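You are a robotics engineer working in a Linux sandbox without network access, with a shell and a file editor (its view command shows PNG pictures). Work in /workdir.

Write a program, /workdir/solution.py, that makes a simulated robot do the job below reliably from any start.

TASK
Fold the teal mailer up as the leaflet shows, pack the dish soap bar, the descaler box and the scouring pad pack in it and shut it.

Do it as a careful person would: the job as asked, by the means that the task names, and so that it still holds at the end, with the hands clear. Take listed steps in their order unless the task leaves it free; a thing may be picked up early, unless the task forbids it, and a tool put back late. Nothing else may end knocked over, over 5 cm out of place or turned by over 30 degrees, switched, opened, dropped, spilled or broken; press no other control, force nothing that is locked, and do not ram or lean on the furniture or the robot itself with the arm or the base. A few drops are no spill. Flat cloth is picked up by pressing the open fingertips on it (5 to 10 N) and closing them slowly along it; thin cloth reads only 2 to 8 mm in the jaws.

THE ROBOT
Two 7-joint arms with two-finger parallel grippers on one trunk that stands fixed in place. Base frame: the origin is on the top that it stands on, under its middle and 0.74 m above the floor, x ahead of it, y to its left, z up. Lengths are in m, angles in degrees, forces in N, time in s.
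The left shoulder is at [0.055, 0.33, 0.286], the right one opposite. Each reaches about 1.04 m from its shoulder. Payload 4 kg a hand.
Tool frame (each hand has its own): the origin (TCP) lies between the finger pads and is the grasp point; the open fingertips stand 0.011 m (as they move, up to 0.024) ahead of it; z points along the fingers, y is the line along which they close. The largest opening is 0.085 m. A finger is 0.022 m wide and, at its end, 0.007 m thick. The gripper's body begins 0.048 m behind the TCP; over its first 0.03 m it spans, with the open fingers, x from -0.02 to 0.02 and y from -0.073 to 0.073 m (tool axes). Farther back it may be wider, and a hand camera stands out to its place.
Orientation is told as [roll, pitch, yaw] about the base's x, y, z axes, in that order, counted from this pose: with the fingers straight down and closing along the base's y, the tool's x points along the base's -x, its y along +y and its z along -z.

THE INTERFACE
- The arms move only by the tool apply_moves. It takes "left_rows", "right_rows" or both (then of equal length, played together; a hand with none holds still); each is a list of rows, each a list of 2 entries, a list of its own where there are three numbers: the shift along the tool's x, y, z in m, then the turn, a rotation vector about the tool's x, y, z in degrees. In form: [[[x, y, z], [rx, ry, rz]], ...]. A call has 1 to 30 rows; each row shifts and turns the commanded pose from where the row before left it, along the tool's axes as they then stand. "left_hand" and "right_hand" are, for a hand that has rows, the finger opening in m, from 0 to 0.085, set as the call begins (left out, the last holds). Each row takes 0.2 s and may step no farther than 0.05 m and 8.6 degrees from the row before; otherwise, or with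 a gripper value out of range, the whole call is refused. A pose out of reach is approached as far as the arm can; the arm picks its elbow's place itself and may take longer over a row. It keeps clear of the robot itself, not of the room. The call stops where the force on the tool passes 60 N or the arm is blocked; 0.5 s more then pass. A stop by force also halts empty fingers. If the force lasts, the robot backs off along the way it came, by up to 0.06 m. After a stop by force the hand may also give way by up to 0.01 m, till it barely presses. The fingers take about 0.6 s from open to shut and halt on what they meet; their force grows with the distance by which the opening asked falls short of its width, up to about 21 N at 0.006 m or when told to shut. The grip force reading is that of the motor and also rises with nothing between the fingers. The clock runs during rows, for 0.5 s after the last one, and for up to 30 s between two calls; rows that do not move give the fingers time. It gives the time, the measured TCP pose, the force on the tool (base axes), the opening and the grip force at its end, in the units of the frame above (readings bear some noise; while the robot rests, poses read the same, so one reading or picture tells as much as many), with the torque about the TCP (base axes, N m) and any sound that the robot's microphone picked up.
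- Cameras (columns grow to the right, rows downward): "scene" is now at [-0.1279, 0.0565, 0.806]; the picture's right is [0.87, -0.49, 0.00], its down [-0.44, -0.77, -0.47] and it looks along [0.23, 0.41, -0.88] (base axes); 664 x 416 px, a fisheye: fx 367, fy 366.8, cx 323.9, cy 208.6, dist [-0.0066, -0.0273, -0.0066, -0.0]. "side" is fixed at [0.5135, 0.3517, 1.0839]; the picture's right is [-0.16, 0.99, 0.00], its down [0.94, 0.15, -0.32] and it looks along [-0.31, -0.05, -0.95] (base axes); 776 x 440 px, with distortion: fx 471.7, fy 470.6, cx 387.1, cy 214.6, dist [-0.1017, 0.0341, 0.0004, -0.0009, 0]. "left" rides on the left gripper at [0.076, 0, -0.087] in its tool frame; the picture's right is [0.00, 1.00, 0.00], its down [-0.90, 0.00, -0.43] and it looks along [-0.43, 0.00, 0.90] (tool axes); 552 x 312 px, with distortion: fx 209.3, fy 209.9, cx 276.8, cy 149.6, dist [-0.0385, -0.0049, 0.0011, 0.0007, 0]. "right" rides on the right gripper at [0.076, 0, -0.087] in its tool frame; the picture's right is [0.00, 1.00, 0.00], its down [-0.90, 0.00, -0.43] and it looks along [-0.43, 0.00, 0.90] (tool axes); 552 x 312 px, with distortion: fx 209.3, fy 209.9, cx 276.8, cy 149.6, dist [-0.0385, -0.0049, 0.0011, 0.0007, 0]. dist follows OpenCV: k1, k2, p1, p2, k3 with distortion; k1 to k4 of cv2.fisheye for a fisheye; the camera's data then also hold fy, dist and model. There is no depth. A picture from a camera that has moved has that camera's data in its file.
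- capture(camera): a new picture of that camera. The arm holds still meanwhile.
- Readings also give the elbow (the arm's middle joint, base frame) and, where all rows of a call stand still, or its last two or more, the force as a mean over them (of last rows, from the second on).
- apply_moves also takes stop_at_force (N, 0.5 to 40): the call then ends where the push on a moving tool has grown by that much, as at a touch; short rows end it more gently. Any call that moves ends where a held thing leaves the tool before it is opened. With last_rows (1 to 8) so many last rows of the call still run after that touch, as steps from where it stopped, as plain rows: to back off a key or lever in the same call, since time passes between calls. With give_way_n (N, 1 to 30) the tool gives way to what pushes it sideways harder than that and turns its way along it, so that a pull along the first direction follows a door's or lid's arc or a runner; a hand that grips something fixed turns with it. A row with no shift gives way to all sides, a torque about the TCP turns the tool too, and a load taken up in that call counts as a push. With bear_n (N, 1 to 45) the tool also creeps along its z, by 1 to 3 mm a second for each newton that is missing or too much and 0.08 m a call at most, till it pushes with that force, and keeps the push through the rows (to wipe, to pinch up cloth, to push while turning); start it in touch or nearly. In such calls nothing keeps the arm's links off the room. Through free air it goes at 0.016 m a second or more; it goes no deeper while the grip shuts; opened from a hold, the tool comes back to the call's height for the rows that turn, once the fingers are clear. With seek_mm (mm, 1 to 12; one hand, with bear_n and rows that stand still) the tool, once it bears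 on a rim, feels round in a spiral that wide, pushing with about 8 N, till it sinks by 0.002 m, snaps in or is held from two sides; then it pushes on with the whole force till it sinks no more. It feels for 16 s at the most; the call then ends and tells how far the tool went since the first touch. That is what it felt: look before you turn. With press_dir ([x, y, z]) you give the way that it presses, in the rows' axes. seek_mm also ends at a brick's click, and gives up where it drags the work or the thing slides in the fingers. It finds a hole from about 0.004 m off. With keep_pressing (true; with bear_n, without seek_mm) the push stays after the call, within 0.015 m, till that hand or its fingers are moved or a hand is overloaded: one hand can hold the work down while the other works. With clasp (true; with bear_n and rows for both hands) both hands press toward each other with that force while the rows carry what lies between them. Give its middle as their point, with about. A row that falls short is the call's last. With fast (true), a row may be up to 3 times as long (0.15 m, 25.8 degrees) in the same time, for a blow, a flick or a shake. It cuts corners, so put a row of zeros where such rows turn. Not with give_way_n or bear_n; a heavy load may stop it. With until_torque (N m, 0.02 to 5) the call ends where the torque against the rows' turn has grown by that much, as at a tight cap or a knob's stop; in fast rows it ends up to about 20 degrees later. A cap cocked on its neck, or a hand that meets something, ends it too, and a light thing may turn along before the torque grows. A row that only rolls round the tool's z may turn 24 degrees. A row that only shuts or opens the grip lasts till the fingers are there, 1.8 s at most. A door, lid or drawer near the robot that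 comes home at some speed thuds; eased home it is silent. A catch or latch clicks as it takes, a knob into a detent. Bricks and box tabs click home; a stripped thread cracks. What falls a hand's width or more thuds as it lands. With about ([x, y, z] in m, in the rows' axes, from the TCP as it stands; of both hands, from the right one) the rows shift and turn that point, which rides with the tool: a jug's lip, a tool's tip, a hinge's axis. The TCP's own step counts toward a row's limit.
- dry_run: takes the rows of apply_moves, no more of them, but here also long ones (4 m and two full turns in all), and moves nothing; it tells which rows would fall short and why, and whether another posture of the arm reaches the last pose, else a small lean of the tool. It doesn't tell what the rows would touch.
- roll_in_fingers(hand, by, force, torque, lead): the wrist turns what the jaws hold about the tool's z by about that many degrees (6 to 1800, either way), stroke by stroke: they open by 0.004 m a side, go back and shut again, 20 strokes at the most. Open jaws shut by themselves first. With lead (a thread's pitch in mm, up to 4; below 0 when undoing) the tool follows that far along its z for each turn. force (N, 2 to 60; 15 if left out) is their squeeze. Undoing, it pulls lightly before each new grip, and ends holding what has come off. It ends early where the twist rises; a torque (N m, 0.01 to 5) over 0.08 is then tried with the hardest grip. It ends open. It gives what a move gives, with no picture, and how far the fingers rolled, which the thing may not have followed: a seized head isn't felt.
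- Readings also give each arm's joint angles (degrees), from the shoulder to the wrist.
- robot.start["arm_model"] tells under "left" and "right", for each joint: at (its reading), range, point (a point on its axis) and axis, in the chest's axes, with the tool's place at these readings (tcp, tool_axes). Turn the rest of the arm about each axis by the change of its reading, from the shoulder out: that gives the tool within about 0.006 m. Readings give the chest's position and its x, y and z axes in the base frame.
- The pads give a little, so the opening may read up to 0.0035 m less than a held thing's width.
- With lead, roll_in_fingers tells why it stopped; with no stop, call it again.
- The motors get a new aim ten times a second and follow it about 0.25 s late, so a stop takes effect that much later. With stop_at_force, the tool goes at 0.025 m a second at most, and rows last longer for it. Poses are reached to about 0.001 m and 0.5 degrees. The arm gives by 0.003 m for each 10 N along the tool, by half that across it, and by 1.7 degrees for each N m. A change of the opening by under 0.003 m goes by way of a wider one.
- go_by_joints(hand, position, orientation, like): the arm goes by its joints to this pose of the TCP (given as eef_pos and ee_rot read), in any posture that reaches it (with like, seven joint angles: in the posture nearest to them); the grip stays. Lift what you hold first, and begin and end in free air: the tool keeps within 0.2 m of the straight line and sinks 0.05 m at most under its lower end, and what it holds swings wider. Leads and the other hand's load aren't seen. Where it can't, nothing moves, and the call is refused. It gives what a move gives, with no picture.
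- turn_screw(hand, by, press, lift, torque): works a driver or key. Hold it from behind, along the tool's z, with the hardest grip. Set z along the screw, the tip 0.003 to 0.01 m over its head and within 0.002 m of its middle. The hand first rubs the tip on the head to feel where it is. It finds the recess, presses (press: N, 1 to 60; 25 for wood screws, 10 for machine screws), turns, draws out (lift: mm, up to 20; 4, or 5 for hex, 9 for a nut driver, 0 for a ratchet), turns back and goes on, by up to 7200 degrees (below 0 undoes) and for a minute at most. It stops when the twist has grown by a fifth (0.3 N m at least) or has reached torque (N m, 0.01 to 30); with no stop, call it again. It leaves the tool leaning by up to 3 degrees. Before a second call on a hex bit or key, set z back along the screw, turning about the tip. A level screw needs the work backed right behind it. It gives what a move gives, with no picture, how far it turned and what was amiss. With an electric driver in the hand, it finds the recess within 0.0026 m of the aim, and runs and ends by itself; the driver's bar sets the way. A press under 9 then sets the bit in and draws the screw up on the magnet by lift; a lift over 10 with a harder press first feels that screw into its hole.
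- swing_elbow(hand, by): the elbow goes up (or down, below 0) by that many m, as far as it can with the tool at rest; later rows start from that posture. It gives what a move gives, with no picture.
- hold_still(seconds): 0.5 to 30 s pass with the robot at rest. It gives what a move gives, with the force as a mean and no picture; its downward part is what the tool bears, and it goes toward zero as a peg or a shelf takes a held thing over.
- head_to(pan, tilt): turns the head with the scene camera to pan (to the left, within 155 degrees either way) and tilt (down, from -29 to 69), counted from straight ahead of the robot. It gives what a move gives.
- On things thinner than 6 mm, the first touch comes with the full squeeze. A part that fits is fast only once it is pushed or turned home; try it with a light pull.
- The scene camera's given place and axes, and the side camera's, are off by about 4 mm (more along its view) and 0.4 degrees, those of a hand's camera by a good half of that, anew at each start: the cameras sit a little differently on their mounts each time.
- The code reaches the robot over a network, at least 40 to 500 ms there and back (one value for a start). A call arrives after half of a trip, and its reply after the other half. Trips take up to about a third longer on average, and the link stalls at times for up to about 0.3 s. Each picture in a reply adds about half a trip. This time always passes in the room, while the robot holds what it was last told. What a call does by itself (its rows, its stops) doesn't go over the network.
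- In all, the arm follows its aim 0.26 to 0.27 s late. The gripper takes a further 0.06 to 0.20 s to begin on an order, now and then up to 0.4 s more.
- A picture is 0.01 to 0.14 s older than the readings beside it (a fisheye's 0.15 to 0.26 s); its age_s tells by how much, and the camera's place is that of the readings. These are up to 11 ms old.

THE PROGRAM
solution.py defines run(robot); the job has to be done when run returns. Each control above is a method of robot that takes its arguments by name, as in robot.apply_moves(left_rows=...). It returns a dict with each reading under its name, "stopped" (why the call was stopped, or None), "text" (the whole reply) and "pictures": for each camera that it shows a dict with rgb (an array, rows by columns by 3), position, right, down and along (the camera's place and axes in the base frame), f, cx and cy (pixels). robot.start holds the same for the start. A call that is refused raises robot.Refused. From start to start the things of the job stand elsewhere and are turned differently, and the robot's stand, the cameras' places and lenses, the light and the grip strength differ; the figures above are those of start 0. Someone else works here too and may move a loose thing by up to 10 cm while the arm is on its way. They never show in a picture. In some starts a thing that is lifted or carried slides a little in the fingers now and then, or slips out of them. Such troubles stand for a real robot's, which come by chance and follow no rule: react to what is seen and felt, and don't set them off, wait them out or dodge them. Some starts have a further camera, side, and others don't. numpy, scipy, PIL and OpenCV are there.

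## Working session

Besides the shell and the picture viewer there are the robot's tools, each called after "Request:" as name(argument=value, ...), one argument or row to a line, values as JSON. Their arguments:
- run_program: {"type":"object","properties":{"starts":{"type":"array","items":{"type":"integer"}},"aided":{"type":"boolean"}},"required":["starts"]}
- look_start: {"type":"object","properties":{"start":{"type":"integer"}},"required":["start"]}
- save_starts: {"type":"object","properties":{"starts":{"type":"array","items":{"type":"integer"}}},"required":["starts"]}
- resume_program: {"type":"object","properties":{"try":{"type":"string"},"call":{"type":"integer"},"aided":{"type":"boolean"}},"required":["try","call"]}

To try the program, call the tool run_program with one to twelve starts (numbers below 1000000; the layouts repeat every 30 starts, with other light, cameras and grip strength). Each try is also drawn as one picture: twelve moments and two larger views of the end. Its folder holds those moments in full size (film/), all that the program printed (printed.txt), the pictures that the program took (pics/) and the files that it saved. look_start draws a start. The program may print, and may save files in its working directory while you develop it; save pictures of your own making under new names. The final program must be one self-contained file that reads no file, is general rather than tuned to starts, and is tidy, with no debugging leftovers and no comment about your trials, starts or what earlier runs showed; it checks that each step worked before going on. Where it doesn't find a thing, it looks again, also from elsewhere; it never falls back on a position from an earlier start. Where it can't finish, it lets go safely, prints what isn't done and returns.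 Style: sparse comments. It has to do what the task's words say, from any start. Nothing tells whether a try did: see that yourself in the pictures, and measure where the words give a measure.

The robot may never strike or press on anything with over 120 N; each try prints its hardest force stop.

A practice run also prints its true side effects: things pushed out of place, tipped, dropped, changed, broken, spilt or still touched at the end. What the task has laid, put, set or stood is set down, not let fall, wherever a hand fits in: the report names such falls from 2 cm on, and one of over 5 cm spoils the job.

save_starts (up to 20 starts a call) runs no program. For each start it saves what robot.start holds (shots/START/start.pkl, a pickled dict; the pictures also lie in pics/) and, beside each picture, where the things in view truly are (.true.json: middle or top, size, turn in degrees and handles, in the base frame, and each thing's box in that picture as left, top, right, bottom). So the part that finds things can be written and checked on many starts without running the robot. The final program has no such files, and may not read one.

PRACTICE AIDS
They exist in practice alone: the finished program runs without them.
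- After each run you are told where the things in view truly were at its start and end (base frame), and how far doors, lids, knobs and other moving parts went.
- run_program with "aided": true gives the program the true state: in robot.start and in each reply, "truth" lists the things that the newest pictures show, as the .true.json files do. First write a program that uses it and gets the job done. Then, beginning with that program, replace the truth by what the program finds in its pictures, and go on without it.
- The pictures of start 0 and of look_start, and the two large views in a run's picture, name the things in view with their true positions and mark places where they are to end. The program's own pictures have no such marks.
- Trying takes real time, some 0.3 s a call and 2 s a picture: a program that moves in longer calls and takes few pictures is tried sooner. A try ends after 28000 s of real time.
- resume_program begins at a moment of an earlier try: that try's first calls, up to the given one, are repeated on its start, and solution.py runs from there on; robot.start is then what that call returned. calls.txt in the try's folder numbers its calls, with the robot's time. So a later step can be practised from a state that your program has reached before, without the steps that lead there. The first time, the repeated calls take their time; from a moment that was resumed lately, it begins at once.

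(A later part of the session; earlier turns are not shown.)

```bash
cd /workdir && cat src/c_steps.py
```

```text
# ---------------------------------------------------------------- the steps, as poses in the mailer's frame

def panel(name, folds):
    return Mailer(ORIGIN, folds).frames()[name]


def pushing(out, aside, tilt, turn, w, z, lean, high=0):
    """Shut fingers that lean towards the heading out and push the other way with their narrow side, so high above the tip."""
    way, across = vec(cos(out), sin(out)), np.abs(vec(sin(out), cos(out)))
    return hand_at((*(w * way + aside * across), z), lean * way + tilt * across, out + turn, (-0.011 * cos(turn), 0, TIP - high / 1000))


def wall_path(sv, *style):
    """Pushes the front or back wall far past square, and lets it come back. The front one is first scooped up."""
    def arc(fold):
        return 52.5 + 57 * cos(fold) + 1.5 * sin(fold), 1.5 + 57 * sin(fold) - 1.5 * cos(fold), np.interp(fold, [50, 100, 140], leans)

    leans = (20, 0, 0) if sv < 0 else (55, 35, 0)
    rise = [arc(a) for a in range(50, 95, 10)]
    if sv < 0:
        rise = [(145, 30, 35, 16), (145, -8, 35, 16), (123, -9, 35, 16)]
        rise += [(52.5 + 70.5 * cos(a), 72 * sin(a), 35 - a / 3, 16) for a in range(0, 95, 10)]
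    return [np.array([pushing(90 * sv, *style, *stop) for stop in stops])
            for stops in (rise + [arc(a) for a in range(100, 141, 8)], map(arc, (125, 110, 90, 70, 55)))]


def swung(u, camera, fold, r):
    return hand_at((u, 52.5 + r * cos(fold), 1.5 + r * sin(fold)), (0, np.interp(fold, [60, 90, 150], [30, 0, -24])), camera)


def back_path(u, camera):
    """Scoops the overhanging tuck up, lifts it and swings it over the front."""
    under = hand_at([(u, v, z) for v, z in ((305, 8), (305, -20), (286, -20), (278, 0), (268, 45), (262, 60))],
                    (0, 35), camera, (0, -0.03 * cos(camera), 0.019))
    return (under, np.array([swung(u, camera, a, 199) for a in range(25, 91, 13)]),
            np.array([swung(u, camera, a, 205) for a in np.linspace(90, 138, 7)]))


def ear_path(s, sv, ear, wall, give, camera):
    """Pushes an ear in, far past square so that it springs back to square, and withdraws."""
    def pose(fold, r=37, z=28, out=0):
        tilt, aside = np.interp(fold, [0, 40, 90, 150], [wall, 89, 89, give]), sv * np.interp(fold, [0, 60, 90, 140], [12, 0, 0, -8])
        normal = vec(s * sin(fold), sv * cos(fold), 0)
        point = vec(s * (90 + out + r * cos(fold)), sv * (52.5 + z * cos(tilt) / sin(tilt) - r * sin(fold)), z)
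        return poke(point + 1.5 * normal, normal, (58 * s * cos(aside), 58 * sin(aside)), camera)

    return (np.array([pose(ear - 22, 42, out=45), pose(ear - 22, 42)] + [pose(a) for a in np.linspace(ear - 5, 160, 15)]),
            np.array([pose(110), pose(75), pose(75, out=70)]))


def side_path(s, turn):
    """Reaches under a side's raised end, stands the outer wall up, rolls the inner one in and withdraws."""
    def pull(w, z, lean):
        return hand_at((s * w, -10, z), (s * lean, -14), 90 - 90 * s + turn, (0.011 * cos(turn), 0, TIP))

    rise = [(w, z, 35, 16) for w, z in ((265, 45), (265, 28), (238, 28), (236, 38), (229, 56), (220, 73), (206, 91), (190, 105))]
    stand = [(w, z, 30) for w, z in ((160, 100), (135, 86), (112, 91), (93.4, 93.5))]
    stand = [pushing(90 - 90 * s, -15, 0, turn, *stop) for stop in rise + stand]
    roll = [pull(*p) for p in ((104, 110, 15), (80, 114, 8), (62, 100, 0), (48, 80, 0), (54, 58, 0), (65, 38, -4),
                               (76, 30, -7), (79, 28, -8))]
    return tuple(map(np.array, (stand, roll, [roll[5], roll[4], pull(52, 80, 0), pull(60, 115, 0)])))


def upright_path(s, camera):
    return np.array([poke((s * 62, v, 55), vec(0, 1, 0), (s * 12, 40), camera) for v in (92, 53)])


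def lock_path(s):
    """Straddles the half rolled side with open fingers and goes down over it."""
    return np.array([hand_at((s * w, -4, z), (s * lean, lean / 4 - 12), 270, (0, -s * 0.025, 0.021))
                     for w, z, lean in ((175, 56, 38), (140, 56, 38), (97, 56, 30), (97, 50, 10), (115, 36, 0), (115, 14, 0))])


def tuck_grip(lid, tuck, u, slant, camera, back=86):
    place = frame((u / 1000, 0.247, 0), rot([0, 0, -slant]))
    return panel("tuck", {"back": back, "lid": lid, "tuck": tuck}) @ place @ hand_at(ORIGIN, (0, 90), camera)


def open_path(lid, tuck, *grip):
    """Takes the upright lid over backwards by its tuck, which creases that, and lets both come to rest."""
    return (np.array([tuck_grip(*folds, *grip) for folds in np.linspace((lid, tuck), (-105, 132), 20)]),
            np.array([tuck_grip(*folds, *grip) for folds in np.linspace((-105, 132), (-58, 72), 7)]))


def wing_path(s, lid, camera):
    def pose(fold, r=46):
        normal = vec(s * sin(fold), 0, -cos(fold))
        return poke(vec(s * (82 + r * cos(fold)), 185, r * sin(fold)) + 1.5 * normal, normal, (s * 50, 20), camera)

    sheet = panel("lid", {"back": 86, "lid": lid})
    return (sheet @ np.array([pose(-20, 90), pose(-40, 62)] + [pose(a) for a in np.linspace(-20, 166, 16)]),
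            sheet @ np.array([pose(130), pose(100), pose(75, 50), pose(65, 90)]))


def shut_path(lid, tuck, camera, width=0.06):
    """Open fingers ride on the lid's front corner and lead the tuck in; then the rear one presses the lid home."""
    def on(name, v, lid, tuck=0):
        return 1000 * apply(panel(name, {"back": 87, "lid": lid, "tuck": tuck}), [[0.03, v / 1000, -0.0015]])[0]

    def finger(rear):
        return (0, (1 if rear else -1) * -cos(camera) * (width / 2 + 0.001), 0.019)

    def astride(lid, tuck):
        front = on("tuck", 269, lid, tuck)
        rear = on("lid", 227 + 42 * cos(tuck) - np.sqrt((1000 * width) ** 2 - (42 * sin(tuck)) ** 2), lid)
        return hand_at(front, (0, min(40, -heading((rear - front)[1:]))), camera, finger(False))

    half = max(35, lid + 3)
    bending = [(lid + (half - lid) * t, tuck + (112 - tuck) * sin(90 * t)) for t in np.linspace(0, 1, 7)]
    lead = [astride(*folds) for folds in [(lid - 15, tuck), *bending, *np.linspace((half, 112), (63, 110), 4)[1:]]]
    press = [hand_at(on("lid", v, lid), (0, lean), camera, finger(True))
             for v, lid, lean in ((168, 68, -8), (176, 68, 10), (176, 69, 33), (176, 80, 22), (176, 90, 11), (176, 96, 9))]
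    return np.array([frame([0, 0.02 * (lid < 0), 0.03]) @ lead[0], *lead]), np.array(press)


GRASPS = np.array([hand_at((-0.4 * lean, 0, 3 + 11 * abs(sin(lean))), (lean, 0), 0, (0, 0, 0.022))
                   for lean in (0, 7, -7, 14, -14, 24, -24, 35, -35, 45, -45)])
HOVER = frame([0, 0, -0.08])


def side_folds(s, *angles):
    return {(name, s): angle for name, angle in zip(("side", "top", "inner"), angles)}


class Job(Bench):
    def push_wall(self, hand, push, withdraw, sv):
        self.reach(hand, push)
        self.trace(hand, push, 0.01)
        self.arms.wait(hand, 20, bear_n=14, press_dir=(vec(0, -sv * sin(35), -cos(35)) @ push[-1, :3, :3]).tolist())
        self.note("over", "scene")
        self.trace(hand, withdraw)

    def raise_front(self):
        paths = [wall_path(-1, 35 * s, tilt * s, turn) for tilt in (0, 20) for s in (1, -1) for turn in (0, 180)]
        shapes = [{"front": a} for a in range(10, 150, 15)]
        hand, (pick,), hold = self.set_up([[np.vstack(path) for path in paths]], pressing([(-65, 38, 3), (65, 38, 3)], shapes),
                                          shapes, lambda places: True, drags=8)
        self.hold_down(other(hand), hold)
        self.push_wall(hand, *paths[pick], -1)

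    def raise_back(self):
        arms, folds = self.arms, self.mailer.folds
        grips = [(u, camera) for u in (0, -45, 45) for camera in (0, 180)]
        pushes = [wall_path(1, u, tilt, 0) for u, tilt in ((0, 0), (-45, 0), (45, 0), (-45, -20), (45, 20))]
        shapes = [{"front": 86, "back": a, "lid": 10} for a in range(2, 150, 8)]
        holds = pressing([(-158, 0, 3), (158, 0, 3)], shapes)
        hand, picks, hold = self.set_up(
            [[np.vstack(back_path(*grip)) for grip in grips], [np.vstack(path) for path in pushes]], holds, shapes,
            lambda places: self.beyond(apply(lying(places), [(-0.055, 0.262, 0), (0.055, 0.262, 0)])).min(-1) > 0)
        (u, camera), (under, lift, over) = grips[picks[0]], back_path(*grips[picks[0]])
        self.hold_down(other(hand), hold)
        if folds["back"] < 58:
            if folds["back"] + folds["lid"] < 20:
                self.reach(hand, np.vstack([under, lift, over]), 0.06)
                if not self.trace(hand, under[1:3], 0.004, stop_at_force=6):
                    raise Trouble("no way under the tuck")
                self.trace(hand, under[3:], 0.01)
                self.grip_card(hand)
            else:
                lift = lift[-1:]
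                self.pinch(hand, np.vstack([[tuck_grip(folds["lid"], folds["tuck"], u, 0, camera, folds["back"])], over]))
            self.trace(hand, [*lift, *over], 0.03, 5)
            arms.wait(hand, 8)
            self.note("pulled", "scene")
            self.trace(hand, over[::-1], 0.02)
            # Buckling it creases the lid forward, whose weight then keeps the wall upright.
            self.reseat(hand)
            arms.shift(hand, -0.0125 * UP, 0.003)
            arms.wait(hand, 12)
            self.note("buckled", "scene")
            arms.shift(hand, 0.009 * UP, 0.003)
            arms.wait(hand, 3, 0.04)
            arms.back_off(hand, 0.062)
            self.mailer = self.mailer.bent({"back": 74, "lid": 20, "tuck": -12})
        self.push_wall(hand, *pushes[picks[1]], 1)

    def set_up_held(self, *stages, shapes=({},)):
        hand, picks, _ = self.set_up([[np.vstack(path) for path in stage] for stage in stages], HANDLES, shapes)
        return hand, [stage[i] for stage, i in zip(stages, picks)]

    def fold_ears(self, s):
        back, front = (min(self.mailer.folds[name, s], -10) for name in ("back ear", "front ear"))
        hand, paths = self.set_up_held([ear_path(s, 1, back, self.mailer.folds["back"], 82, camera) for camera in (270, 90)],
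                                       [ear_path(s, -1, front, 90, 90, 270)])
        for name, (push, withdraw) in zip(("back ear", "front ear"), paths):
            if self.mailer.folds[name, s] < 60:
                self.reach(hand, push)
                self.trace(hand, push, 0.015, 8)
                self.arms.wait(hand, 8)
                self.trace(hand, withdraw, 0.02)
                self.mailer = self.mailer.bent({(name, s): 90})

    def roll_side(self, s):
        hand, ((stand, roll, withdraw),) = self.set_up_held([side_path(s, turn) for turn in (0, 180)], shapes=[{("side", s): 10}])
        self.reach(hand, np.vstack([stand, roll]))
        level = np.linalg.inv(self.mailer.frame) @ self.arms.aim[self.holder]
        self.trace(hand, stand[:2], 0.01)
        edge = frame([-s * 0.0934, 0, 0])
        self.trace(self.holder, [edge @ frame(ORIGIN, rot([0, -7 * s, 0])) @ np.linalg.inv(edge) @ level] * 2, angle=2)
        self.note("tilted", hand)
        self.trace(hand, stand[2:3], 0.01)
        self.trace(self.holder, [level], angle=2)
        self.trace(hand, stand[3:8], 0.01)
        self.note("lifted", "scene")
        self.trace(hand, stand[8:], 0.01)
        self.arms.wait(hand, 5)
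        self.note("stood", "scene")
        self.trace(hand, roll, 0.01, 4)
        self.arms.wait(hand, 8)
        self.note("rolled", hand)
        self.trace(hand, withdraw)

    def lock_side(self, s):
        arms = self.arms
        hand, ((upright,), (lock,)) = self.set_up_held([[upright_path(s, camera)] for camera in (90, 90 - 90 * s)], [[lock_path(s)]])
        self.reach(hand, upright)
        self.trace(hand, upright, 0.005)
        arms.wait(hand)
        self.trace(hand, upright[:1])
        self.reach(hand, lock, 0.05)
        self.trace(hand, lock[1:-1], 0.01, 4)
        arms.wait(hand, 4, 0.018)
        self.trace(hand, lock[-1:], 0.005)
        for push, grip in ((6, None), (6, 0.008), (18, None), (32, None)):
            arms.wait(hand, 10, grip, bear_n=push)
            self.note("g%.1f z%.1f" % (arms.opening(hand) * 1000, arms.pose(hand)[2, 3] * 1000 - 24), *["scene"][:grip is not None])
            if "click" in arms.reading["text"] or push > 6 and arms.opening(hand) > 0.0105:
                break
        arms.wait(hand, 3, 0.025)
        arms.ease(hand)
        arms.back_off(hand, 0.08)

    def open_lid(self):
        arms, folds = self.arms, self.mailer.folds
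        paths = [open_path(folds["lid"], folds["tuck"], u, slant, camera)
                 for u, slant in ((-45, -20), (0, 0), (45, 20)) for camera in (0, 180)]
        hand, ((over, back),) = self.set_up_held(paths, shapes=[{"lid": -100, "tuck": 100}])
        self.pinch(hand, np.vstack([over, back]))
        self.trace(hand, over)
        arms.wait(hand, 10)
        self.trace(hand, back)
        arms.wait(hand, 3, 0.05)
        arms.back_off(hand, 0.062)

    def ways_to_take(self, hand, name, lean=90):
        """The poses in which a hand can take a thing, and the grasp that each is."""
        holds = np.repeat(GRASPS[-GRASPS[:, 2, 2] > cos(lean)], 2, 0)
        poses = lying(self.things[name].place + vec(0, 0, np.resize([0, 180], len(holds)))) @ holds
        fits = self.room_to_grasp(hand, poses, name) > 0
        return poses[fits], holds[fits]

    def room_to_grasp(self, hand, poses, name):
        points = self.obstacles(name)
        centres, room = arm_shape(hand, np.stack([poses @ HOVER, poses], -3))
        tips = clearance_to_points(apply(poses, [(0, 0.033, 0.01), (0, -0.033, 0.01)]), points)
        return np.min([room.min(-1), clearance_to_points(centres, points, 4).min(-1), tips], 0)

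    def find_again(self, hand, name, tolerance):
        """Tells how a thing, seen from near by, is displaced from where it was thought to be."""
        expected = self.things[name].place
        moved = self.see_thing(hand, name).place - expected
        moved[2] = wrap(2 * moved[2]) / 2
        if norm(moved * [1, 1, 0.001]) > tolerance:
            raise Trouble(f"the {name} is not where it was")
        return lying(expected + moved) @ np.linalg.inv(lying(expected))

    def take(self, hand, name, path):
        """Picks a thing up and carries it along a path."""
        arms = self.arms
        self.come(hand, np.array([path[0] @ HOVER, *path]))
        arms.approach(hand, path[0] @ HOVER, 0.066)
        pose = self.find_again(hand, name, 0.02) @ path[0]
        arms.follow(hand, [pose @ frame([0, 0, -0.03])], 0.02)
        arms.follow(hand, [pose], 0.005, stop_at_force=5)
        if arms.aim[hand][2, 3] > pose[2, 3] + 0.005:
            raise Trouble(f"the fingers met something above the {name}")
        arms.wait(hand, 4, 0)
        if abs(arms.opening(hand) - GOODS[name][1]) > 0.008:
            raise Trouble(f"the fingers did not get hold of the {name}")
        arms.shift(hand, 0.012 * UP)
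        arms.follow(hand, path[1:-1], 0.03, 8)

    def set_down(self, hand, name, pose):
        arms = self.arms
        arms.follow(hand, [frame(-0.004 * UP) @ pose], 0.002, stop_at_force=3)
        if not arms.holds(hand):
            raise Trouble(f"the {name} slipped out of the fingers")
        arms.wait(hand, 3, arms.opening(hand) + 0.013)
        arms.back_off(hand, 0.1)

    def rake(self, name):
        """Slides a thing that no hand can grasp to where one can."""
        thing, points, ways = self.things[name], self.obstacles(name), []
        taken = cKDTree(np.vstack([self.mailer.cloud(above=-1), self.clutter(name)]))
        for side, length in np.ndindex(4, 5):
            out = vec(cos(90 * side), sin(90 * side), 0)
            way = lying(thing.place)[:3, :3] @ out * -(0.06 + 0.04 * length)
            swept = np.vstack([thing.cloud() + way * t for t in (0.25, 0.5, 0.75, 1)])
            free = min(taken.query(swept)[0].min() - 0.012, norm(swept[:, None] - POSTS).min() - 0.055, self.on_table(swept[-30:]).min())
            grasps = lying(thing.place + way + [0 * UP, 180 * UP])[:, None] @ GRASPS
            awkward = np.min([cramped(self.room_to_grasp(hand, grasps, name)) + 300 * GRASPS[:, 2, 2] for hand in HANDS])
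            starts = lying(thing.place) @ pointing([out * (500 * thing.size + 17) + 3 * UP])[1 - side % 2::2]
            starts[:, 2, 3] += np.abs(starts[:, 2, :2]) @ [0.011, 0.005]
            paths = frame([0 * way, way + 0.01 * unit(way)]) @ starts[:, None]
            for hand in HANDS:
                centres, room = arm_shape(hand, paths)
                cost = cramped(np.minimum(np.minimum(room, clearance_to_points(centres, points)).min(-1), free)) + 20 * starts[:, 2, 2]
                ways.append((cost.min() + awkward + 3 * length, hand, paths[cost.argmin()]))
        cost, hand, path = min(ways, key=lambda way: way[0])
        if cost == np.inf:
            raise NoRoom(f"no way to take the {name}")
        self.let_go()
        self.come(hand, path)
        self.find_again(hand, name, 0.006)
        self.arms.approach(hand, path[0] @ frame([0, 0, -0.02]))
        self.arms.follow(hand, path, 0.005, stop_at_force=6)

    def move_aside(self, name):
        """Lays a thing where it is out of the mailer's way and easy to take."""
        self.let_go()
        thing = self.things[name]
        spots = vec(*np.meshgrid(np.arange(0, 0.7, 0.03), np.arange(-0.2, 0.7, 0.03), range(0, 360, 30))).reshape(-1, 3)
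        taken = np.vstack([self.mailer.cloud(above=-1), self.clutter(name)])
        spots = spots[(self.on_table(spots) > 0.07) & (cKDTree(taken[:, :2]).query(spots[:, :2])[0] > 0.08)]
        spots = spots[np.argsort(0.2 * norm((spots - thing.place)[:, :2]) - np.minimum(norm((spots - self.mailer.place)[:, :2]), 0.6))]
        for hand in HANDS:
            for start, hold in zip(*self.ways_to_take(hand, name)):
                fits = spots[self.room_to_grasp(hand, lying(spots) @ hold, name) > 0.015][:60:5]
                i, path = self.haul_path(hand, [start] * len(fits), lying(fits) @ hold, name)
                if path is not None:
                    self.take(hand, name, path)
                    self.set_down(hand, name, path[-1])
                    self.things[name] = Thing(fits[i], thing.size)
                    return self.cleared.add(name)
        self.rake(name)

    def pack(self, name):
        arms, thing, self.wanted = self.arms, self.things[name], name
        spot = frame([0, 0, 0.003 + sum(good.size[2] for good in self.packed.values())], rot([0, 0, -90]))
        ways = {hand: self.ways_to_take(hand, name, 25) for hand in HANDS}
        for hand in sorted(HANDS, key=lambda h: ways[h][0][:, 2, 2].min(initial=0)):
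            starts, holds = ways[hand]
            if len(holds):
                self.set_up([[frame([0.1 * UP, 0 * UP]) @ end for end in spot @ holds]], hands=[hand])
                i, path = self.haul_path(hand, starts, self.mailer.frame @ spot @ holds, name)
                if path is not None:
                    break
        else:
            return self.move_aside(name)
        self.let_go()
        self.take(hand, name, path)
        self.see()
        end = spot @ frame([-self.see_held(hand, name, holds[i]), 0, 0]) @ holds[i]
        for v in (0, -0.003, 0.003, -0.006, 0.006):
            self.trace(hand, [frame([0, v, 0.085 - spot[2, 3]]) @ end] * 2)
            self.trace(hand, [frame([0, v, 0.004]) @ end], 0.004, stop_at_force=3)
            if arms.aim[hand][2, 3] < end[2, 3] + 0.015:
                break
        else:
            arms.follow(hand, path[-2:0:-1], 0.03, 8)
            raise Trouble(f"the {name} does not go into the mailer")
        arms.shift(hand, self.mailer.axes @ [0, 0.005, 0.001], 0.002)
        self.set_down(hand, name, self.mailer.frame @ frame([0, v + 0.005, 0]) @ end)
        self.packed[name] = self.things.pop(name)

    def fold_wing(self, s):
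        lid, tuck = self.mailer.folds["lid"], self.mailer.folds["tuck"]
        paths = [wing_path(s, lid, camera) for camera in (0, 180)]
        holds = np.array([tuck_grip(lid, tuck, -s * 35, -s * slant, camera) for slant in (0, 15, 28) for camera in (0, 180)])
        hand, (pick,), hold = self.set_up([[np.vstack(path) for path in paths]], holds)
        push, withdraw = paths[pick]
        self.let_go()
        self.pinch(other(hand), [hold])
        self.holder, self.hold = other(hand), hold
        self.reach(hand, push)
        self.trace(hand, push, 0.012, 8)
        self.arms.wait(hand, 10)
        self.trace(hand, withdraw, 0.02)

    def shut(self):
        arms, lid, tuck = self.arms, self.mailer.folds["lid"], self.mailer.folds["tuck"]
        paths = [shut_path(lid, tuck, camera) for camera in (0, 180)]
        if lid > 55 and tuck > 85:
            paths = [(press[2] @ frame([[0, 0, -0.02], ORIGIN]), press[2:]) for _, press in paths]
        stay = (lambda places: self.mailer.distance(places) < 0.001) if lid > 0 else None
        hand, (pick,), _ = self.set_up([[np.vstack(path) for path in paths]], suits=stay)
        lead, press = paths[pick]
        self.let_go()
        self.reach(hand, np.vstack([lead, press]), 0.06)
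        self.trace(hand, lead, 0.008, 3)
        arms.wait(hand, 8)
        self.note("led", hand)
        self.trace(hand, press[:-3], 0.004, 4)
        self.note("turned", hand)
        self.trace(hand, press[-3:], 0.003, stop_at_force=10)
        arms.wait(hand, 15, bear_n=14)
        self.note("pressed %.4f" % (arms.pose(hand)[2, 3] - TIP), hand)
        arms.ease(hand)
        arms.shift(hand, 0.05 * UP, 0.006)

    def make_room(self):
        """Takes the nearest of the goods away from the mailer, or from the one that is to be packed."""
        names = self.things.keys() & GOODS.keys() - self.cleared - {self.wanted}
        if not names:
            raise Trouble("there is no room for it")
        cloud = cKDTree(self.things[self.wanted].cloud() if self.wanted in self.things else self.mailer.cloud(above=-1))
        self.move_aside(min(names, key=lambda name: cloud.query(self.things[name].cloud())[0].min()))

    def do(self, what, act, done, *outcomes):
        """Acts and looks, till the step is done. The outcomes are the folds that may result, the wanted one first."""
        self.doing, self.failed = what, []
        for _ in range(7):
            try:
                try:
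                    act()
                    self.mailer = self.mailer.bent(outcomes[0] if outcomes else {})
                except NoRoom:
                    self.make_room()
            except Trouble as trouble:
                print(f"{what}: {trouble}")
                self.release(self.worker)
                self.let_go()
            self.survey(outcomes)
            if done(self.mailer.folds):
                return
            self.failed.append(self.mailer)
        raise Trouble("it failed again and again")

    def work(self):
        self.do("raising the front wall", self.raise_front, lambda folds: folds["front"] > 72,
                {"front": 84}, {"front": 45}, {"front": 0})
        self.do("raising the back wall", self.raise_back, lambda folds: folds["back"] > 72,
                *({"back": back, "lid": back / 4, "tuck": -back / 8} for back in (84, 45, 0)))
        for s in (1, -1):
            ears = ("back ear", s), ("front ear", s)
            flat, rolled, locked = side_folds(s, 0, 0, 0), side_folds(s, 50, 35, 70), side_folds(s, 90, 80, 100)
            self.do("folding the ears in", lambda: self.fold_ears(s), lambda folds: min(map(folds.get, ears)) > 60,
                    *(dict(zip(ears, angles)) for angles in ((90, 90), (90, 0), (0, 90), (0, 0))))
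            self.do("rolling a side", lambda: self.roll_side(s), lambda folds: folds["side", s] > 30,
                    rolled, side_folds(s, 0, 0, 45), flat)
            self.do("locking a side", lambda: self.lock_side(s), lambda folds: folds["side", s] > 78, locked, rolled)
        self.do("creasing the tuck", self.open_lid, lambda folds: folds["lid"] < -35 and folds["tuck"] > 50,
                {"lid": -55, "tuck": 71}, {"lid": -20, "tuck": 30}, {"lid": 14, "tuck": -16})
        for name in GOODS:
            self.do(f"packing the {name}", lambda: self.pack(name), lambda folds: name in self.packed)
        for s in (1, -1):
            self.do("folding a wing in", lambda: self.fold_wing(s), lambda folds: folds["wing", s] > 75,
                    {("wing", s): 92}, {("wing", s): 45}, {("wing", s): 0})
        self.do("shutting the lid", self.shut, lambda folds: folds["lid"] > 85 and folds["tuck"] > 75,
                *({"lid": lid, "tuck": tuck} for lid, tuck in ((92, 87), (62, 106), (46, 62), (22, 74), (-55, 71))))
```

```bash
cd /workdir && cat dev/aid.py dev/e30.py dev/mk dev/fake.py dev/feas.py dev/gap.py dev/rd.py dev/lg dev/fk dev/fsum.py dev/pics.py dev/cam.py
```

```text
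import builtins, time, pickle
np.set_printoptions(suppress=True,legacy='1.25')
def print(*a):
    with open('log.txt','a') as f: builtins.print(*a,file=f)
NAMES={'front wall':'front','back wall':'back','lid':'lid','tuck flap':'tuck'}
for s_,w_ in((1,'right'),(-1,'left')):
    for a_,b_ in(('front ear',)*2,('back ear',)*2,('lid wing','wing'),('outer wall','side'),('wall top','top'),('inner wall','inner')): NAMES[w_+' '+a_]=(b_,s_)
short=lambda n:n[:2] if isinstance(n,str) else ''.join(w[0] for w in n[0].split())+'+-'[n[1]<0]
class Spy:
    def __init__(s,r):
        s._r=r;s.start=r.start;s.Refused=r.Refused;s.T={};s.fresh=set();s.note(r.start);s.n=0;pickle.dump({a:b for a,b in r.start.items() if a!='pictures'},open('start.pkl','wb'))
    def note(s,o):
        t=o.get('truth') or [];t=t['things'] if isinstance(t,dict) else t
        s.fresh={x['name'] for x in t};s.T.update({x['name']:x for x in t})
    def __getattr__(s,k):
        def f(**kw):
            try:o=getattr(s._r,k)(**kw)
            except s.Refused as e:
                print('   REFUSED',k,str(e)[:100],np.round(kw.get('like',[])));raise
            s.note(o);s.n+=1
            if k!='capture':pickle.dump({a:b for a,b in o.items() if a not in('pictures','truth')},open('readings.pkl','ab'))
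            for l in o['text'].split('\n'):
                if k!='capture' and not l.startswith(('left_','right_','time_s','chest','head','stops so far','left joints','right joints')) and 'as at a touch' not in l and not('stop_at_force' in kw and l.startswith('stopped')):print('   >>',l[:150])
            return o
        return f
    def mailer(s):
        m=s.T['teal mailer'];return Mailer([*m['centre'][:2],m['yaw']],{n:s.T['teal mailer '+k]['now'] for k,n in NAMES.items() if 'teal mailer '+k in s.T})
def show(A,tag,*cams):
    r=A.robot;fresh=set(r.fresh)
    for c in cams: r.capture(camera=c);fresh|=r.fresh
    if 'teal mailer' not in r.T: return print(tag,A.reading['time_s'])
    pickle.dump(r.T,open('truth.pkl','ab'));m=r.mailer();t=r.T['teal mailer'];f=lambda h:','.join(f'{x:.1f}' for x in m.axes.T@A.force(h))
    now={short(n):round(m.folds[n]) for k,n in NAMES.items() if 'teal mailer '+k in r.T}
    ch=' '.join(f'{k}={v}' for k,v in now.items() if abs(v-show.old.get(k,0))>1)
    show.old.update({k:v for k,v in now.items() if abs(v-show.old.get(k,0))>1})
    print(tag,f"#{r.n} t{A.reading['time_s']:.0f} L{f('left')} R{f('right')} M{m.place[0]*1e3:.0f},{m.place[1]*1e3:.0f},{m.place[2]:.0f}"+(f" tilt{t['tilt']}" if t['tilt'] else ''),ch)
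    return m
show.old={}
def joints(A,h): print(h,np.round(A.joints(h)),np.round(posture(h,A.pose(h)[None])[0]))
def room(h,path): print('room',h,np.round(arm_shape(h,np.array(path))[1],3))
def guard(f):
    def run(robot):
        try:f(Aided(Spy(robot)))
        except Exception as e:
            import traceback;print(repr(e),[(x.name,x.lineno) for x in traceback.extract_tb(e.__traceback__)][1:])
    return run
GOODS_NAMES=('dish soap bar','descaler box','scouring pad pack','union nut')
def record(s,tag,cams,**more):
    A=s.arms;P={}
    for c in cams:
        o=s.robot.capture(camera=c)
        if 'pictures' in o:p=dict(o['pictures'][c]);p['rgb']=cv2.imencode('.png',p['rgb'])[1];P[c]=p
    pickle.dump(dict(tag=tag,doing=s.doing,pics=P,reading={a:b for a,b in A.reading.items() if a not in('pictures','truth')},place=s.mailer and s.mailer.place,folds=s.mailer and s.mailer.folds,truth=s.robot.T,packed=list(s.packed),holder=s.holder,**more),open('looks.pkl','ab'))
class Aided(Job):
    doing='start'
    def note(s,tag,*cams):
        fake(s.arms,s.mailer);return show(s.arms,tag,*cams)
    def see(s,outcomes=()):
        fake(s.arms,s.mailer);cams=['scene']
        for h in HANDS:
            p=apply(np.linalg.inv(s.arms.pose(h)),s.mailer.cloud(above=-1))-[.076,0,-.087]
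            if np.mean((np.abs(p[:,1])<1.2*p[:,2])&(p[:,0]<.18*p[:,2])&(p[:,0]>-p[:,2]))>.3:cams.append(h)
        record(s,'see',cams,outcomes=outcomes)
        m=show(s.arms,'  see');s.mailer=s.mailer.moved(m.place).bent({k:m.folds[k] for o in outcomes for k in o})
    def see_thing(s,hand,name):
        record(s,'thing',[hand],name=name)
        if not s.fake:s.know()
        return s.things[name]
    def see_held(s,hand,name,hold):
        record(s,'held',[hand],name=name,hold=hold)
        if s.fake:return 0
        d=apply(hold@np.linalg.inv(s.arms.pose(hand)),[s.robot.T[name]['centre']])[0];print('held',np.round(d*1e3));return d[0]
    def survey(s,outcomes):
        s.stand_back(s.worker);s.see(outcomes)
        if not s.fake:s.know()
    def know(s):
        for k in GOODS_NAMES:
            if k in s.robot.T and k not in s.packed:t=s.robot.T[k];s.things[k]=Thing([*t['centre'][:2],t.get('yaw',0)],t['size'])
    def begin(s):
        A=s.arms;s.fake=type(s.robot._r).__name__=='Fake'
        s.robot.head_to(pan=0,tilt=69);record(s,'first',['scene'])
        for h in sorted(HANDS,key=lambda h:abs(A.pose(h)[1,3])):
            A.travel(h,[hand_at((420,280 if h=='left' else -300,330),(0,0),0)],np.zeros((0,3)))
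        record(s,'home',['scene',*HANDS]);s.mailer=s.robot.mailer();s.know()
        n=s.things['union nut'].place[:2];diag=min(abs(n[0]-x) for x in(.31,.36,.41))>.002;d=unit([1,-1 if diag else 0]);t=np.array([-d[1],d[0]])
        s.table=np.array([[*d,-n@d-0.075],[*t,-n@t-0.375],[*-t,n@t-0.825],[*-d,n@d-0.41]])
        W=[[*(n+d*a+t*.385),z] for a in np.arange(-.6,.5,.03) for z in np.arange(0,.8,.03)]+[[*(n+d*a-t*.83),0] for a in np.arange(-.6,.15,.02)]
        W+=[[*(n-d*(.415+.3*z)+t*a),z] for a in np.arange(-.83,.38,.02) for z in np.arange(0,.4,.04)]
        s.walls=np.array(W)
    def do(s,what,*a):
        print('==',what);Job.do(s,what,*a)
    def drag(s,place):
        p=s.mailer.place;Job.drag(s,place)
        if s.fake:s.mailer=s.mailer.moved(p+(place-p)*min(.95,.075/norm(place-p)))
        print('drag',np.round(place,3),np.round(s.mailer.place,3))
    def move_aside(s,name):
        Job.move_aside(s,name);print('aside',name,np.round(s.things[name].place,2))
    def rake(s,name):
        Job.rake(s,name);t=s.things[name]
        if s.fake:
            tip=apply(s.arms.aim[s.worker],[[0,0,TIP]])[0];w=(tip-t.place)*[1,1,0];L=lying(t.place)[:3,:3];w=w+unit(w)*(np.abs(unit(w)@L)@t.size/2+.007);s.things[name]=Thing(t.place+w,t.size)
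        print('rake',s.worker,name,np.round(s.things[name].place-t.place,2))
    def set_up(s,*a,**k):
        t=time.time();r=Job.set_up(s,*a,**k);h,way,hold=r;T=s.mailer.frame
        print('set_up',h[0],*np.round(s.mailer.place*[1e3,1e3,1]).astype(int),way,min(round(s.arm_along(h,T@p[i])[1].min(),3) for p,i in zip(a[0],way)),None if hold is None else (np.round(hold[:3,3]*1e3),np.round(-hold[:2,2],2),round(heading(hold[:,0]))),round(time.time()-t,1),'s');return r
    def carry(s,h,hold,places):
        print('carry',h,len(places),np.round(places[-1],3));Job.carry(s,h,hold,places)
def fake(A,m):
    if type(A.robot._r).__name__=='Fake':
        A.robot._r.r['truth']=[dict(name='teal mailer',centre=[*m.place[:2],0],yaw=m.place[2],tilt=0)]+[dict(name='teal mailer '+k,now=m.folds[n]) for k,n in NAMES.items()]
def seed(A,folds):
    for k,n in NAMES.items():
        if n in folds: A.robot.T.setdefault('teal mailer '+k,dict(name='teal mailer '+k,now=folds[n]))
@guard
def run(J):
    J.begin()
    if min(cKDTree(J.mailer.cloud(above=-1)).query(J.things[n].cloud())[0].min() for n in GOODS)<0.006: J.make_room()
    J.work();print('DONE',J.arms.reading['time_s'])
#!/bin/bash
cd /workdir; cat src/*.py dev/aid.py dev/$1.py > solution.py
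# kinematic stand-in: python3 dev/fake.py RUN [end]   (state at that run's beginning, or end)
import traceback,sys,os,glob,pickle,time
g={};exec(compile(open('/workdir/solution.py').read(),'solution.py','exec'),g);globals().update({k:v for k,v in g.items() if k not in('print','run')})
def many(f):
    o=[];f=open(f,'rb')
    while f.peek(1):o.append(pickle.load(f))
    return o
def ik(h,T,q):
    for _ in range(4):
        P=forward(h,q+np.vstack([np.zeros(7),np.eye(7)*.01]))[0]
        E=np.array([np.r_[(T-p)[:3,3],0.3*Rotation.from_matrix(T[:3,:3]@p[:3,:3].T).as_rotvec()] for p in P]);J=(E[0]-E[1:]).T/.01
        q=np.clip(q+J.T@np.linalg.solve(J@J.T+1e-8*np.eye(6),E[0]),[-175,-126,-175,2,-175,-117,-175],[175,126,175,145,175,117,175])
    return q
class Fake:
    class Refused(Exception):pass
    def __init__(s,r,truth):
        s.r=dict(r,stopped=None,text='time_s',truth=[dict(v,name=k) for k,v in truth.items()]);s.start=dict(s.r)
    def put(s,h,T,q):
        q=ik(h,T,np.array(q,float)*SENSE[h]);F=forward(h,q)[0]
        s.r.update({h+'_eef_pos':F[:3,3],h+'_ee_rot':Rotation.from_matrix(F[:3,:3]@DOWNWARD).as_euler('xyz',degrees=True),h+'_joint angles':q*SENSE[h],h+'_elbow':forward(h,q)[1]})
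    def apply_moves(s,**k):
        st=[f.name for f in traceback.extract_stack()];touch='feel' in st
        for h in HANDS:
            T=frame(s.r[h+'_eef_pos'],Rotation.from_euler('xyz',s.r[h+'_ee_rot'],degrees=True).as_matrix()@DOWNWARD)
            for a,b in k.get(h+'_rows',[])[:8 if touch else 99]:
                assert norm(a)<=.05 and norm(b)<=8.6,(a,b)
                T=T@frame(a,rot(b));s.put(h,T,s.r[h+'_joint angles'])
            if h+'_hand' in k:s.r[h+'_gripper_width']=max(k[h+'_hand'],.003 if 'grip_card' in st else .046 if 'take' in st and 'come' not in st else 0)
            if h+'_rows' in k:s.r[h+'_wrist_force']=[0,0,k.get('bear_n',0)]
        return dict(s.r,stopped='as much as was asked' if touch else None)
    def go_by_joints(s,hand,position,orientation,like):
        s.put(hand,frame(position,Rotation.from_euler('xyz',orientation,degrees=True).as_matrix()@DOWNWARD),like);return dict(s.r)
    def __getattr__(s,k): return lambda **kw:dict(s.r)
if __name__=='__main__':
    D='/tmp/fk%d'%os.getpid();os.makedirs(D);os.chdir(D);t=time.time()
    if sys.argv[1]=='s':
        sys.path.insert(0,'/workdir/dev');import cam
        for n in eval(sys.argv[2]):
            os.system('rm -f *');T=cam.truth((n+30)%60) if n%30<10 else {};T.update(cam.truth(n));T.setdefault('union nut',dict(centre=[.31,.42 if n==0 else .32,.01],size=[.028,.028,.025]));r=cam.start(n);r['n']=n;r.pop('pictures')
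            g['run'](Fake(r,T));print(n,end=' ',flush=True);os.system("grep -v ' #[0-9]* t' log.txt | cut -c1-200"+(' | '+sys.argv[3] if len(sys.argv)>3 else ''))
    else:
        d=glob.glob('/workdir/runs/%03d_*'%int(sys.argv[1]))[0];end=len(sys.argv)>2;os.system('rm -f *')
        g['run'](Fake(many(d+'/readings.pkl')[-1] if end else many(d+'/start.pkl')[0],many(d+'/truth.pkl')[-end]))
        os.system("grep -v ' #[0-9]* t' log.txt | cut -c1-200")
    print(round(time.time()-t,1),'s')
import sys;sys.path.insert(0,'/workdir/dev');A=sys.argv[1:];sys.argv=['x']
from fake import *
import cam
def job(n):
    T=cam.truth((n+30)%60) if n%30<10 else {};T.update(cam.truth(n));T.setdefault('union nut',dict(centre=[.31,.42 if n==0 else .32,.01],size=[.028,.028,.025]));r=cam.start(n);r.pop('pictures')
    os.makedirs('/tmp/fe',exist_ok=True);os.chdir('/tmp/fe');J=Aided(Spy(Fake(r,T)));J.begin();return J
def table(J,stage,holds,hand,frames):
    # best joint margin per place
    out=np.full(len(frames),-1.);clutter=J.clutter();why=np.full((len(frames),5),-1.)
    for path in stage:
        cen,sp=J.arm_along(hand,frames[:,None]@thinned(path,7));sp=sp.min(-1)
        for c in np.where(sp>0)[0]:
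            cl=clearance_to_points(cen[c],clutter).min()+.005
            holding,s2=(x[:,0] for x in arm_shape(other(hand),(frames[c]@holds)[:,None]))
            m=np.array([s2*0+sp[c],s2*0+cl,s2,clearance(holding,as_spheres(cen[c]).reshape(-1,4)),clearance_to_points(holding,clutter)])
            k=m.min(0).argmax()
            if m[:,k].min()>out[c]:out[c]=m[:,k].min();why[c]=m[:,k]
    return out,why
if __name__=='__main__':
    J=job(int(A[0]));J.mailer=Mailer(eval(A[1]),{'front':88,'back':80,'lid':12})
    if len(A)>2:J.mailer=J.mailer.bent(side_folds(1,90,80,100)|{('back ear',1):90,('front ear',1):90})
    places,cost,here=J.sliding_costs(False);P=places[np.isfinite(cost.min(0))];print(len(P),(J.free_places()[1]>0).sum());F=lying(P)
    for s in (1,-1):
        st={'bear':[ear_path(s,1,80,82,c) for c in(270,90)],'fear':[ear_path(s,-1,90,90,270)],'side':[side_path(s,t) for t in(0,180)],'up':[[upright_path(s,c)] for c in(90,90-90*s)],'lock':[[lock_path(s)]]}
        for k,v in st.items():
            for h in HANDS:
                o,w=table(J,[np.vstack(p) for p in v],HANDLES,h,F);i=o.argmax()
                print(s,k,h,(o>0).sum(),(o>.015).sum(),np.round(P[i]%[9,-9,360],2),np.round(w[i],3))
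# dev/gap.py START t0 t1: nearest gap of each arm to each panel at the readings
import sys;sys.path.insert(0,'/workdir/dev');a=sys.argv[1:];sys.argv=['x']
from fake import *
d=sorted(glob.glob('/workdir/runs/*_start'+a[0]))[-1];R=many(d+'/readings.pkl');L=many(d+'/looks.pkl')
l=[l for l in L if l['reading']['time_s']>=float(a[2])-1][0];l0=[l for l in L if l['reading']['time_s']<=float(a[1])+1][-1]
def M(l):S=Spy.__new__(Spy);S.T=l['truth'];return Spy.mailer(S)
m=M(l0).moved(M(l).place)
for r in R:
    if float(a[1])<=r['time_s']<=float(a[2]):
        o=[]
        for h in HANDS:
            c=arm_at(h,SENSE[h]*r[h+'_joint angles']);g={short(n):clearance_to_points(c,m.cloud([n])) for n in PANELS};k=min(g,key=g.get)
            o+=[h[0],*np.round(m.local(c[0])).astype(int),k,round(float(g[k])*1e3)]
        print(r['time_s'],*o)
# dev/rd.py START l|r a b : fingertip in the mailer frame (as of the nearest earlier look) for calls a..b of the newest run of that start
import sys;sys.path.insert(0,'/workdir/dev');a=sys.argv[1:];sys.argv=['x']
from fake import *
d=sorted(glob.glob('/workdir/runs/*_start'+a[0]))[-1]
h={'l':'left','r':'right'}[a[1]];R=many(d+'/readings.pkl');L=many(d+'/looks.pkl')
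for r in R:
    if not float(a[2])<=r['time_s']<=float(a[3]):continue
    t=[l for l in L if l['reading']['time_s']<=r['time_s']][-1]['truth']['teal mailer'];M=Mailer([*t['centre'][:2],t['yaw']])
    Q=Rotation.from_euler('xyz',r[h+'_ee_rot'],degrees=True).as_matrix()@DOWNWARD
    print(round(r['time_s']),*np.round(M.local(r[h+'_eef_pos']+Q[:,2]*TIP),1),'| g',round(r[h+'_gripper_width']*1000,1),'F',*np.round(r[h+'_wrist_force']@M.axes,1),(r['stopped'] or '')[11:18])
#!/bin/bash
# dev/lg START [from,to] : compact log of the newest run of that start
d=$(ls -d /workdir/runs/*_start$1 | sort -V | tail -1)
sed -E 's/ L[-0-9.,]+ R[-0-9.,]+ M/ M/;s/array//g;s/ +/ /g' <(grep -v '^  see' $d/log.txt >/dev/null; awk '/^  see/{sub(/ L[-0-9.,]+ R[-0-9.,]+/,""); if(NF<=4)next} /^set_up/{k=$2 $3 $4; sub(/ [0-9.]+ s$/,""); gsub(/, 0\.[0-9]+\)/,")"); if(k==o)next;o=k} {sub(/ L/," l");print}' $d/log.txt) | cut -c1-170 | sed -n "${2:-1,60}p"
#!/bin/bash
# dev/fk "a,b" "c,d" [filter]
cd /workdir; F=${3:-"python3 /workdir/dev/fsum.py"}
python3 dev/fake.py s "($1,)" "$F" > /tmp/f1.txt 2>&1 &
python3 dev/fake.py s "($2,)" "$F" > /tmp/f2.txt 2>&1; wait; cat /tmp/f1.txt /tmp/f2.txt
import sys,re
o=[];last=None
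for l in sys.stdin:
    l=l.strip()
    if l.startswith('=='):w=l.split();o.append('|'+w[1][:2]+w[3][:2])
    elif l.startswith('carry'):o.append('c')
    elif l.startswith('drag'):o.append('d')
    elif l.startswith('set_up'):
        k=l.split(']')[0]
        if k!=last or o[-1][0]=='|':o.append(l.split()[1].upper()+str(round(1000*float(l.split(']')[1].split()[0]))))
        last=k
    else:o.append('<'+l[:110]+'>')
print(' '.join(o))
import sys,os; sys.path.insert(0,'/workdir/dev')
from cam import *
# usage: pics.py run cols scale [names or slice]
runs=sorted(glob.glob('/workdir/runs/*'),key=lambda d:int(os.path.basename(d).split('_')[0]))
r=sys.argv[1];d=runs[int(r)] if r.startswith('-') else [x for x in runs if int(os.path.basename(x).split('_')[0])==int(r)][0]
fs=[f for f in sorted(glob.glob(d+'/pics/*.png')) if not os.path.basename(f).startswith('000')]
print(d,' '.join(f'{i}:'+os.path.basename(f)[:-4] for i,f in enumerate(fs)) if len(sys.argv)<5 else len(fs))
if len(sys.argv)>4:
    sel=[]
    for a in sys.argv[4:]:
        sel+= eval(f'fs[{a}]') if ':' in a else [f for f in fs if a in os.path.basename(f)] if a.isalpha() else [fs[int(a)]]
else: sel=fs
ims=[]
for f in sel:
    im=cv2.imread(f)[...,::-1];k=float(sys.argv[3])*552/im.shape[1]
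    im=cv2.resize(im,None,fx=k,fy=k,interpolation=cv2.INTER_CUBIC if k>1 else cv2.INTER_AREA)
    im=(255*(im/255.)**0.7).astype(np.uint8)
    cv2.putText(im,f'{fs.index(f)}:'+os.path.basename(f)[:-4],(3,14),0,0.5,(255,255,0),1);ims.append(im)
save('a.png',grid(ims,int(sys.argv[2])))
import numpy as np, cv2, json, pickle, glob
def project(p, P):
    P=np.asarray(P,float)-np.asarray(p['position'])
    x=P@np.asarray(p['right']);y=P@np.asarray(p['down']);z=P@np.asarray(p['along'])
    d=p.get('dist',[0]*5)
    if p.get('model')=='fisheye':
        r=np.hypot(x,y)+1e-12; th=np.arctan2(r,z); t2=th*th
        td=th*(1+d[0]*t2+d[1]*t2**2+d[2]*t2**3+d[3]*t2**4)
        a=x/r*td;b=y/r*td; ok=th<1.35
    else:
        zz=np.maximum(z,1e-6);a=x/zz;b=y/zz;r2=a*a+b*b; ok=(z>0.01)&(r2<4)
        k=1+d[0]*r2+d[1]*r2**2+d[4]*r2**3
        a,b=a*k+2*d[2]*a*b+d[3]*(r2+2*a*a), b*k+d[2]*(r2+2*b*b)+2*d[3]*a*b
    u=p['f']*a+p['cx'];v=p.get('fy',p['f'])*b+p['cy']
    return np.stack([np.where(ok,u,-1e4),np.where(ok,v,-1e4)],-1)
def ortho(p,x0,x1,y0,y1,res,z=0,org=(0,0),yaw=0):
    xs=np.arange(x0,x1,res);ys=np.arange(y0,y1,res)
    X,Y=np.meshgrid(xs,ys,indexing='ij')
    c,s=np.cos(np.radians(yaw)),np.sin(np.radians(yaw))
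    uv=project(p,np.stack([org[0]+c*X-s*Y,org[1]+s*X+c*Y,np.full_like(X,z)],-1)).astype(np.float32)
    return cv2.remap(np.ascontiguousarray(p['rgb']),uv[...,0],uv[...,1],cv2.INTER_CUBIC)
def load(path):
    p=json.load(open(path.replace('.png','.json')));p['rgb']=cv2.imread(path)[...,::-1].copy();return p
def start(s): return pickle.load(open(f'/workdir/shots/{s}/start.pkl','rb'))
def truth(s):
    T={}
    for f in glob.glob(f'/workdir/shots/{s}/pics/*.true.json'):
        for t in json.load(open(f))['things']: T[t['name']]=t
    return T
def save(n,im): cv2.imwrite('/workdir/v/'+n,np.ascontiguousarray(im[...,::-1]) if im.ndim==3 else im)
def grid(ims,n):
    h=max(i.shape[0] for i in ims);w=max(i.shape[1] for i in ims)
    ims=[np.pad(i,((0,h-i.shape[0]),(0,w-i.shape[1]),(0,0))) for i in ims]
    while len(ims)%n: ims.append(np.zeros_like(ims[0]))
    return np.vstack([np.hstack(ims[i:i+n]) for i in range(0,len(ims),n)])
```

```bash
cd /workdir && python3 dev/gap.py 34 496 536; python3 dev/gap.py 49 493 523; dev/lg 49 1,200 | tail -42
```

```text
496.0 l -75 -51 120 fr 37 r 252 -326 260 ba 200
499.1 l -41 -97 106 fr 38 r 252 -326 260 ba 200
500.9 l -33 -104 47 fr 20 r 252 -326 260 ba 200
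502.9 l -33 -104 47 fr 21 r 252 -326 260 ba 200
509.5 l 77 -63 46 i+ -11 r 252 -326 260 ba 200
516.2 l 71 -133 41 fr 50 r 252 -326 260 ba 200
522.8 l -29 -69 40 fr -2 r 252 -326 260 ba 200
524.2 l -36 -58 40 fr -8 r 252 -326 260 ba 200
525.2 l -37 -57 40 fr -8 r 252 -326 260 ba 200
527.1 l -37 -57 40 fr -8 r 252 -326 260 ba 200
527.9 l -37 -57 40 fr -8 r 252 -326 260 ba 200
531.5 l -37 -57 40 fr -8 r 281 34 175 w+ 166
533.3 l -37 -57 40 fr -8 r 166 116 87 t+ 62
534.3 l -37 -57 40 fr -8 r 167 116 88 t+ 63
496.4 l 244 126 390 ba 200 r 7 -64 106 fr 22
498.3 l 244 126 390 ba 200 r 2 -52 49 fr -6
500.7 l 244 126 390 ba 200 r 2 -53 49 fr -7
504.6 l 244 126 390 ba 200 r -45 -54 49 fr -3
505.8 l 244 126 390 ba 200 r -45 -53 49 fr -3
507.5 l 244 126 390 ba 200 r -45 -53 49 fr -3
508.5 l 244 126 390 ba 200 r -45 -53 49 fr -3
511.6 l 296 196 193 tu 80 r -45 -53 49 fr -3
513.9 l 287 236 112 tu 165 r -45 -52 49 fr -3
516.6 l 179 135 120 tu 80 r -45 -53 49 fr -3
518.6 l 113 117 131 w+ 29 r -45 -53 49 fr -3
520.5 l 77 127 133 tu 7 r -45 -53 49 fr -3
521.6 l 77 127 133 tu 7 r -45 -53 49 fr -3
g9.4 z7.9 #511 t955 l1.4,0.6,17.0 R0.7,-0.1,0.4 M311,-176,67 t+=75 i+=105
 >> heard: click, click
g9.4 z6.5 #512 t957 l3.5,2.4,31.3 R1.1,-0.2,0.4 M311,-176,67 t+=82 i+=99
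== folding the ears in
carry left 3 [ 0.311 -0.176 91. ]
set_up r 311 -176 91 [0, 0] 0.024 (([ 45., -52., 62.]), ([-0., -0.]), 0)
 see #562 t1042 M311,-175,91 be-=88
 see #572 t1059 M311,-175,91 fe-=88
== rolling a side
set_up r 311 -175 91 [0] 0.041 (([ 56., -52., 59.]), ([ 0.47, -0. ]), 0)
 see #595 t1095 M311,-175,91 t+=80
tilted #599 t1101 l-0.4,0.9,2.3 R0.8,-0.3,0.7 M311,-175,91 tilt7 
lifted #603 t1107 l0.7,0.3,2.9 R-0.2,0.8,0.2 M312,-175,91 tilt1 s-=40 t-=8 i-=8
stood #606 t1112 l0.3,-0.6,3.4 R-0.8,-0.0,-0.2 M312,-175,91 tilt1 fe-=90 be-=90 s-=90 t-=4 i-=3
rolled #609 t1120 l-6.5,-2.5,1.6 R10.2,6.0,23.1 M312,-179,91 t-=84 i-=74
 see #616 t1127 M312,-176,91 fe-=88 i-=40
== locking a side
carry left 13 [ 0.312 -0.476 91. ]
set_up r 312 -476 91 [0, 0] 0.028 (([ 56., -52., 59.]), ([ 0.47, -0. ]), 0)
 see #632 t1161 M314,-478,91 be-=86
 see #645 t1182 M314,-478,91 ba=87 s-=50 t-=48
g19.3 z16.6 #650 t1196 l-5.4,-0.2,0.2 R5.7,-0.1,6.8 M314,-480,91 be-=89 s-=89 t-=77 i-=94
g9.7 z15.6 #652 t1200 l-1.4,-0.5,0.7 R1.6,-0.5,5.4 M315,-479,91 fe-=90 i-=102
 >> heard: click, click
g9.7 z7.3 #653 t1203 l-1.9,-0.6,0.7 R3.1,-1.2,13.9 M314,-479,91 t-=82 i-=98
== creasing the tuck
set_up r 314 -478 91 [1] 0.08 (([ 56., -52., 59.]), ([ 0.47, -0. ]), 0)
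 see #687 t1257 M314,-478,91 ba=83 li=-54 tu=72
== packing the dish soap bar
packing the dish soap bar: the fingers met something above the scouring pad pack
aside scouring pad pack [0.18 0.1 0. ]
rake left dish soap bar [0. 0. 0.]
aside dish soap bar [ 0.02 0.17 93. ]
rake left dish soap bar [0. 0. 0.]
aside dish soap bar [ 0.02 0.17 93. ]
rake left dish soap bar [0. 0. 0.]
aside dish soap bar [ 0.02 0.17 93. ]
rake left dish soap bar [0. 0. 0.]
aside dish soap bar [ 0.02 0.17 93. ]
rake left dish soap bar [0. 0. 0.]
aside dish soap bar [ 0.02 0.17 93. ]
Trouble('it failed again and again') [('run', 1340), ('work', 1215), ('do', 1313), ('do', 1197)]
```

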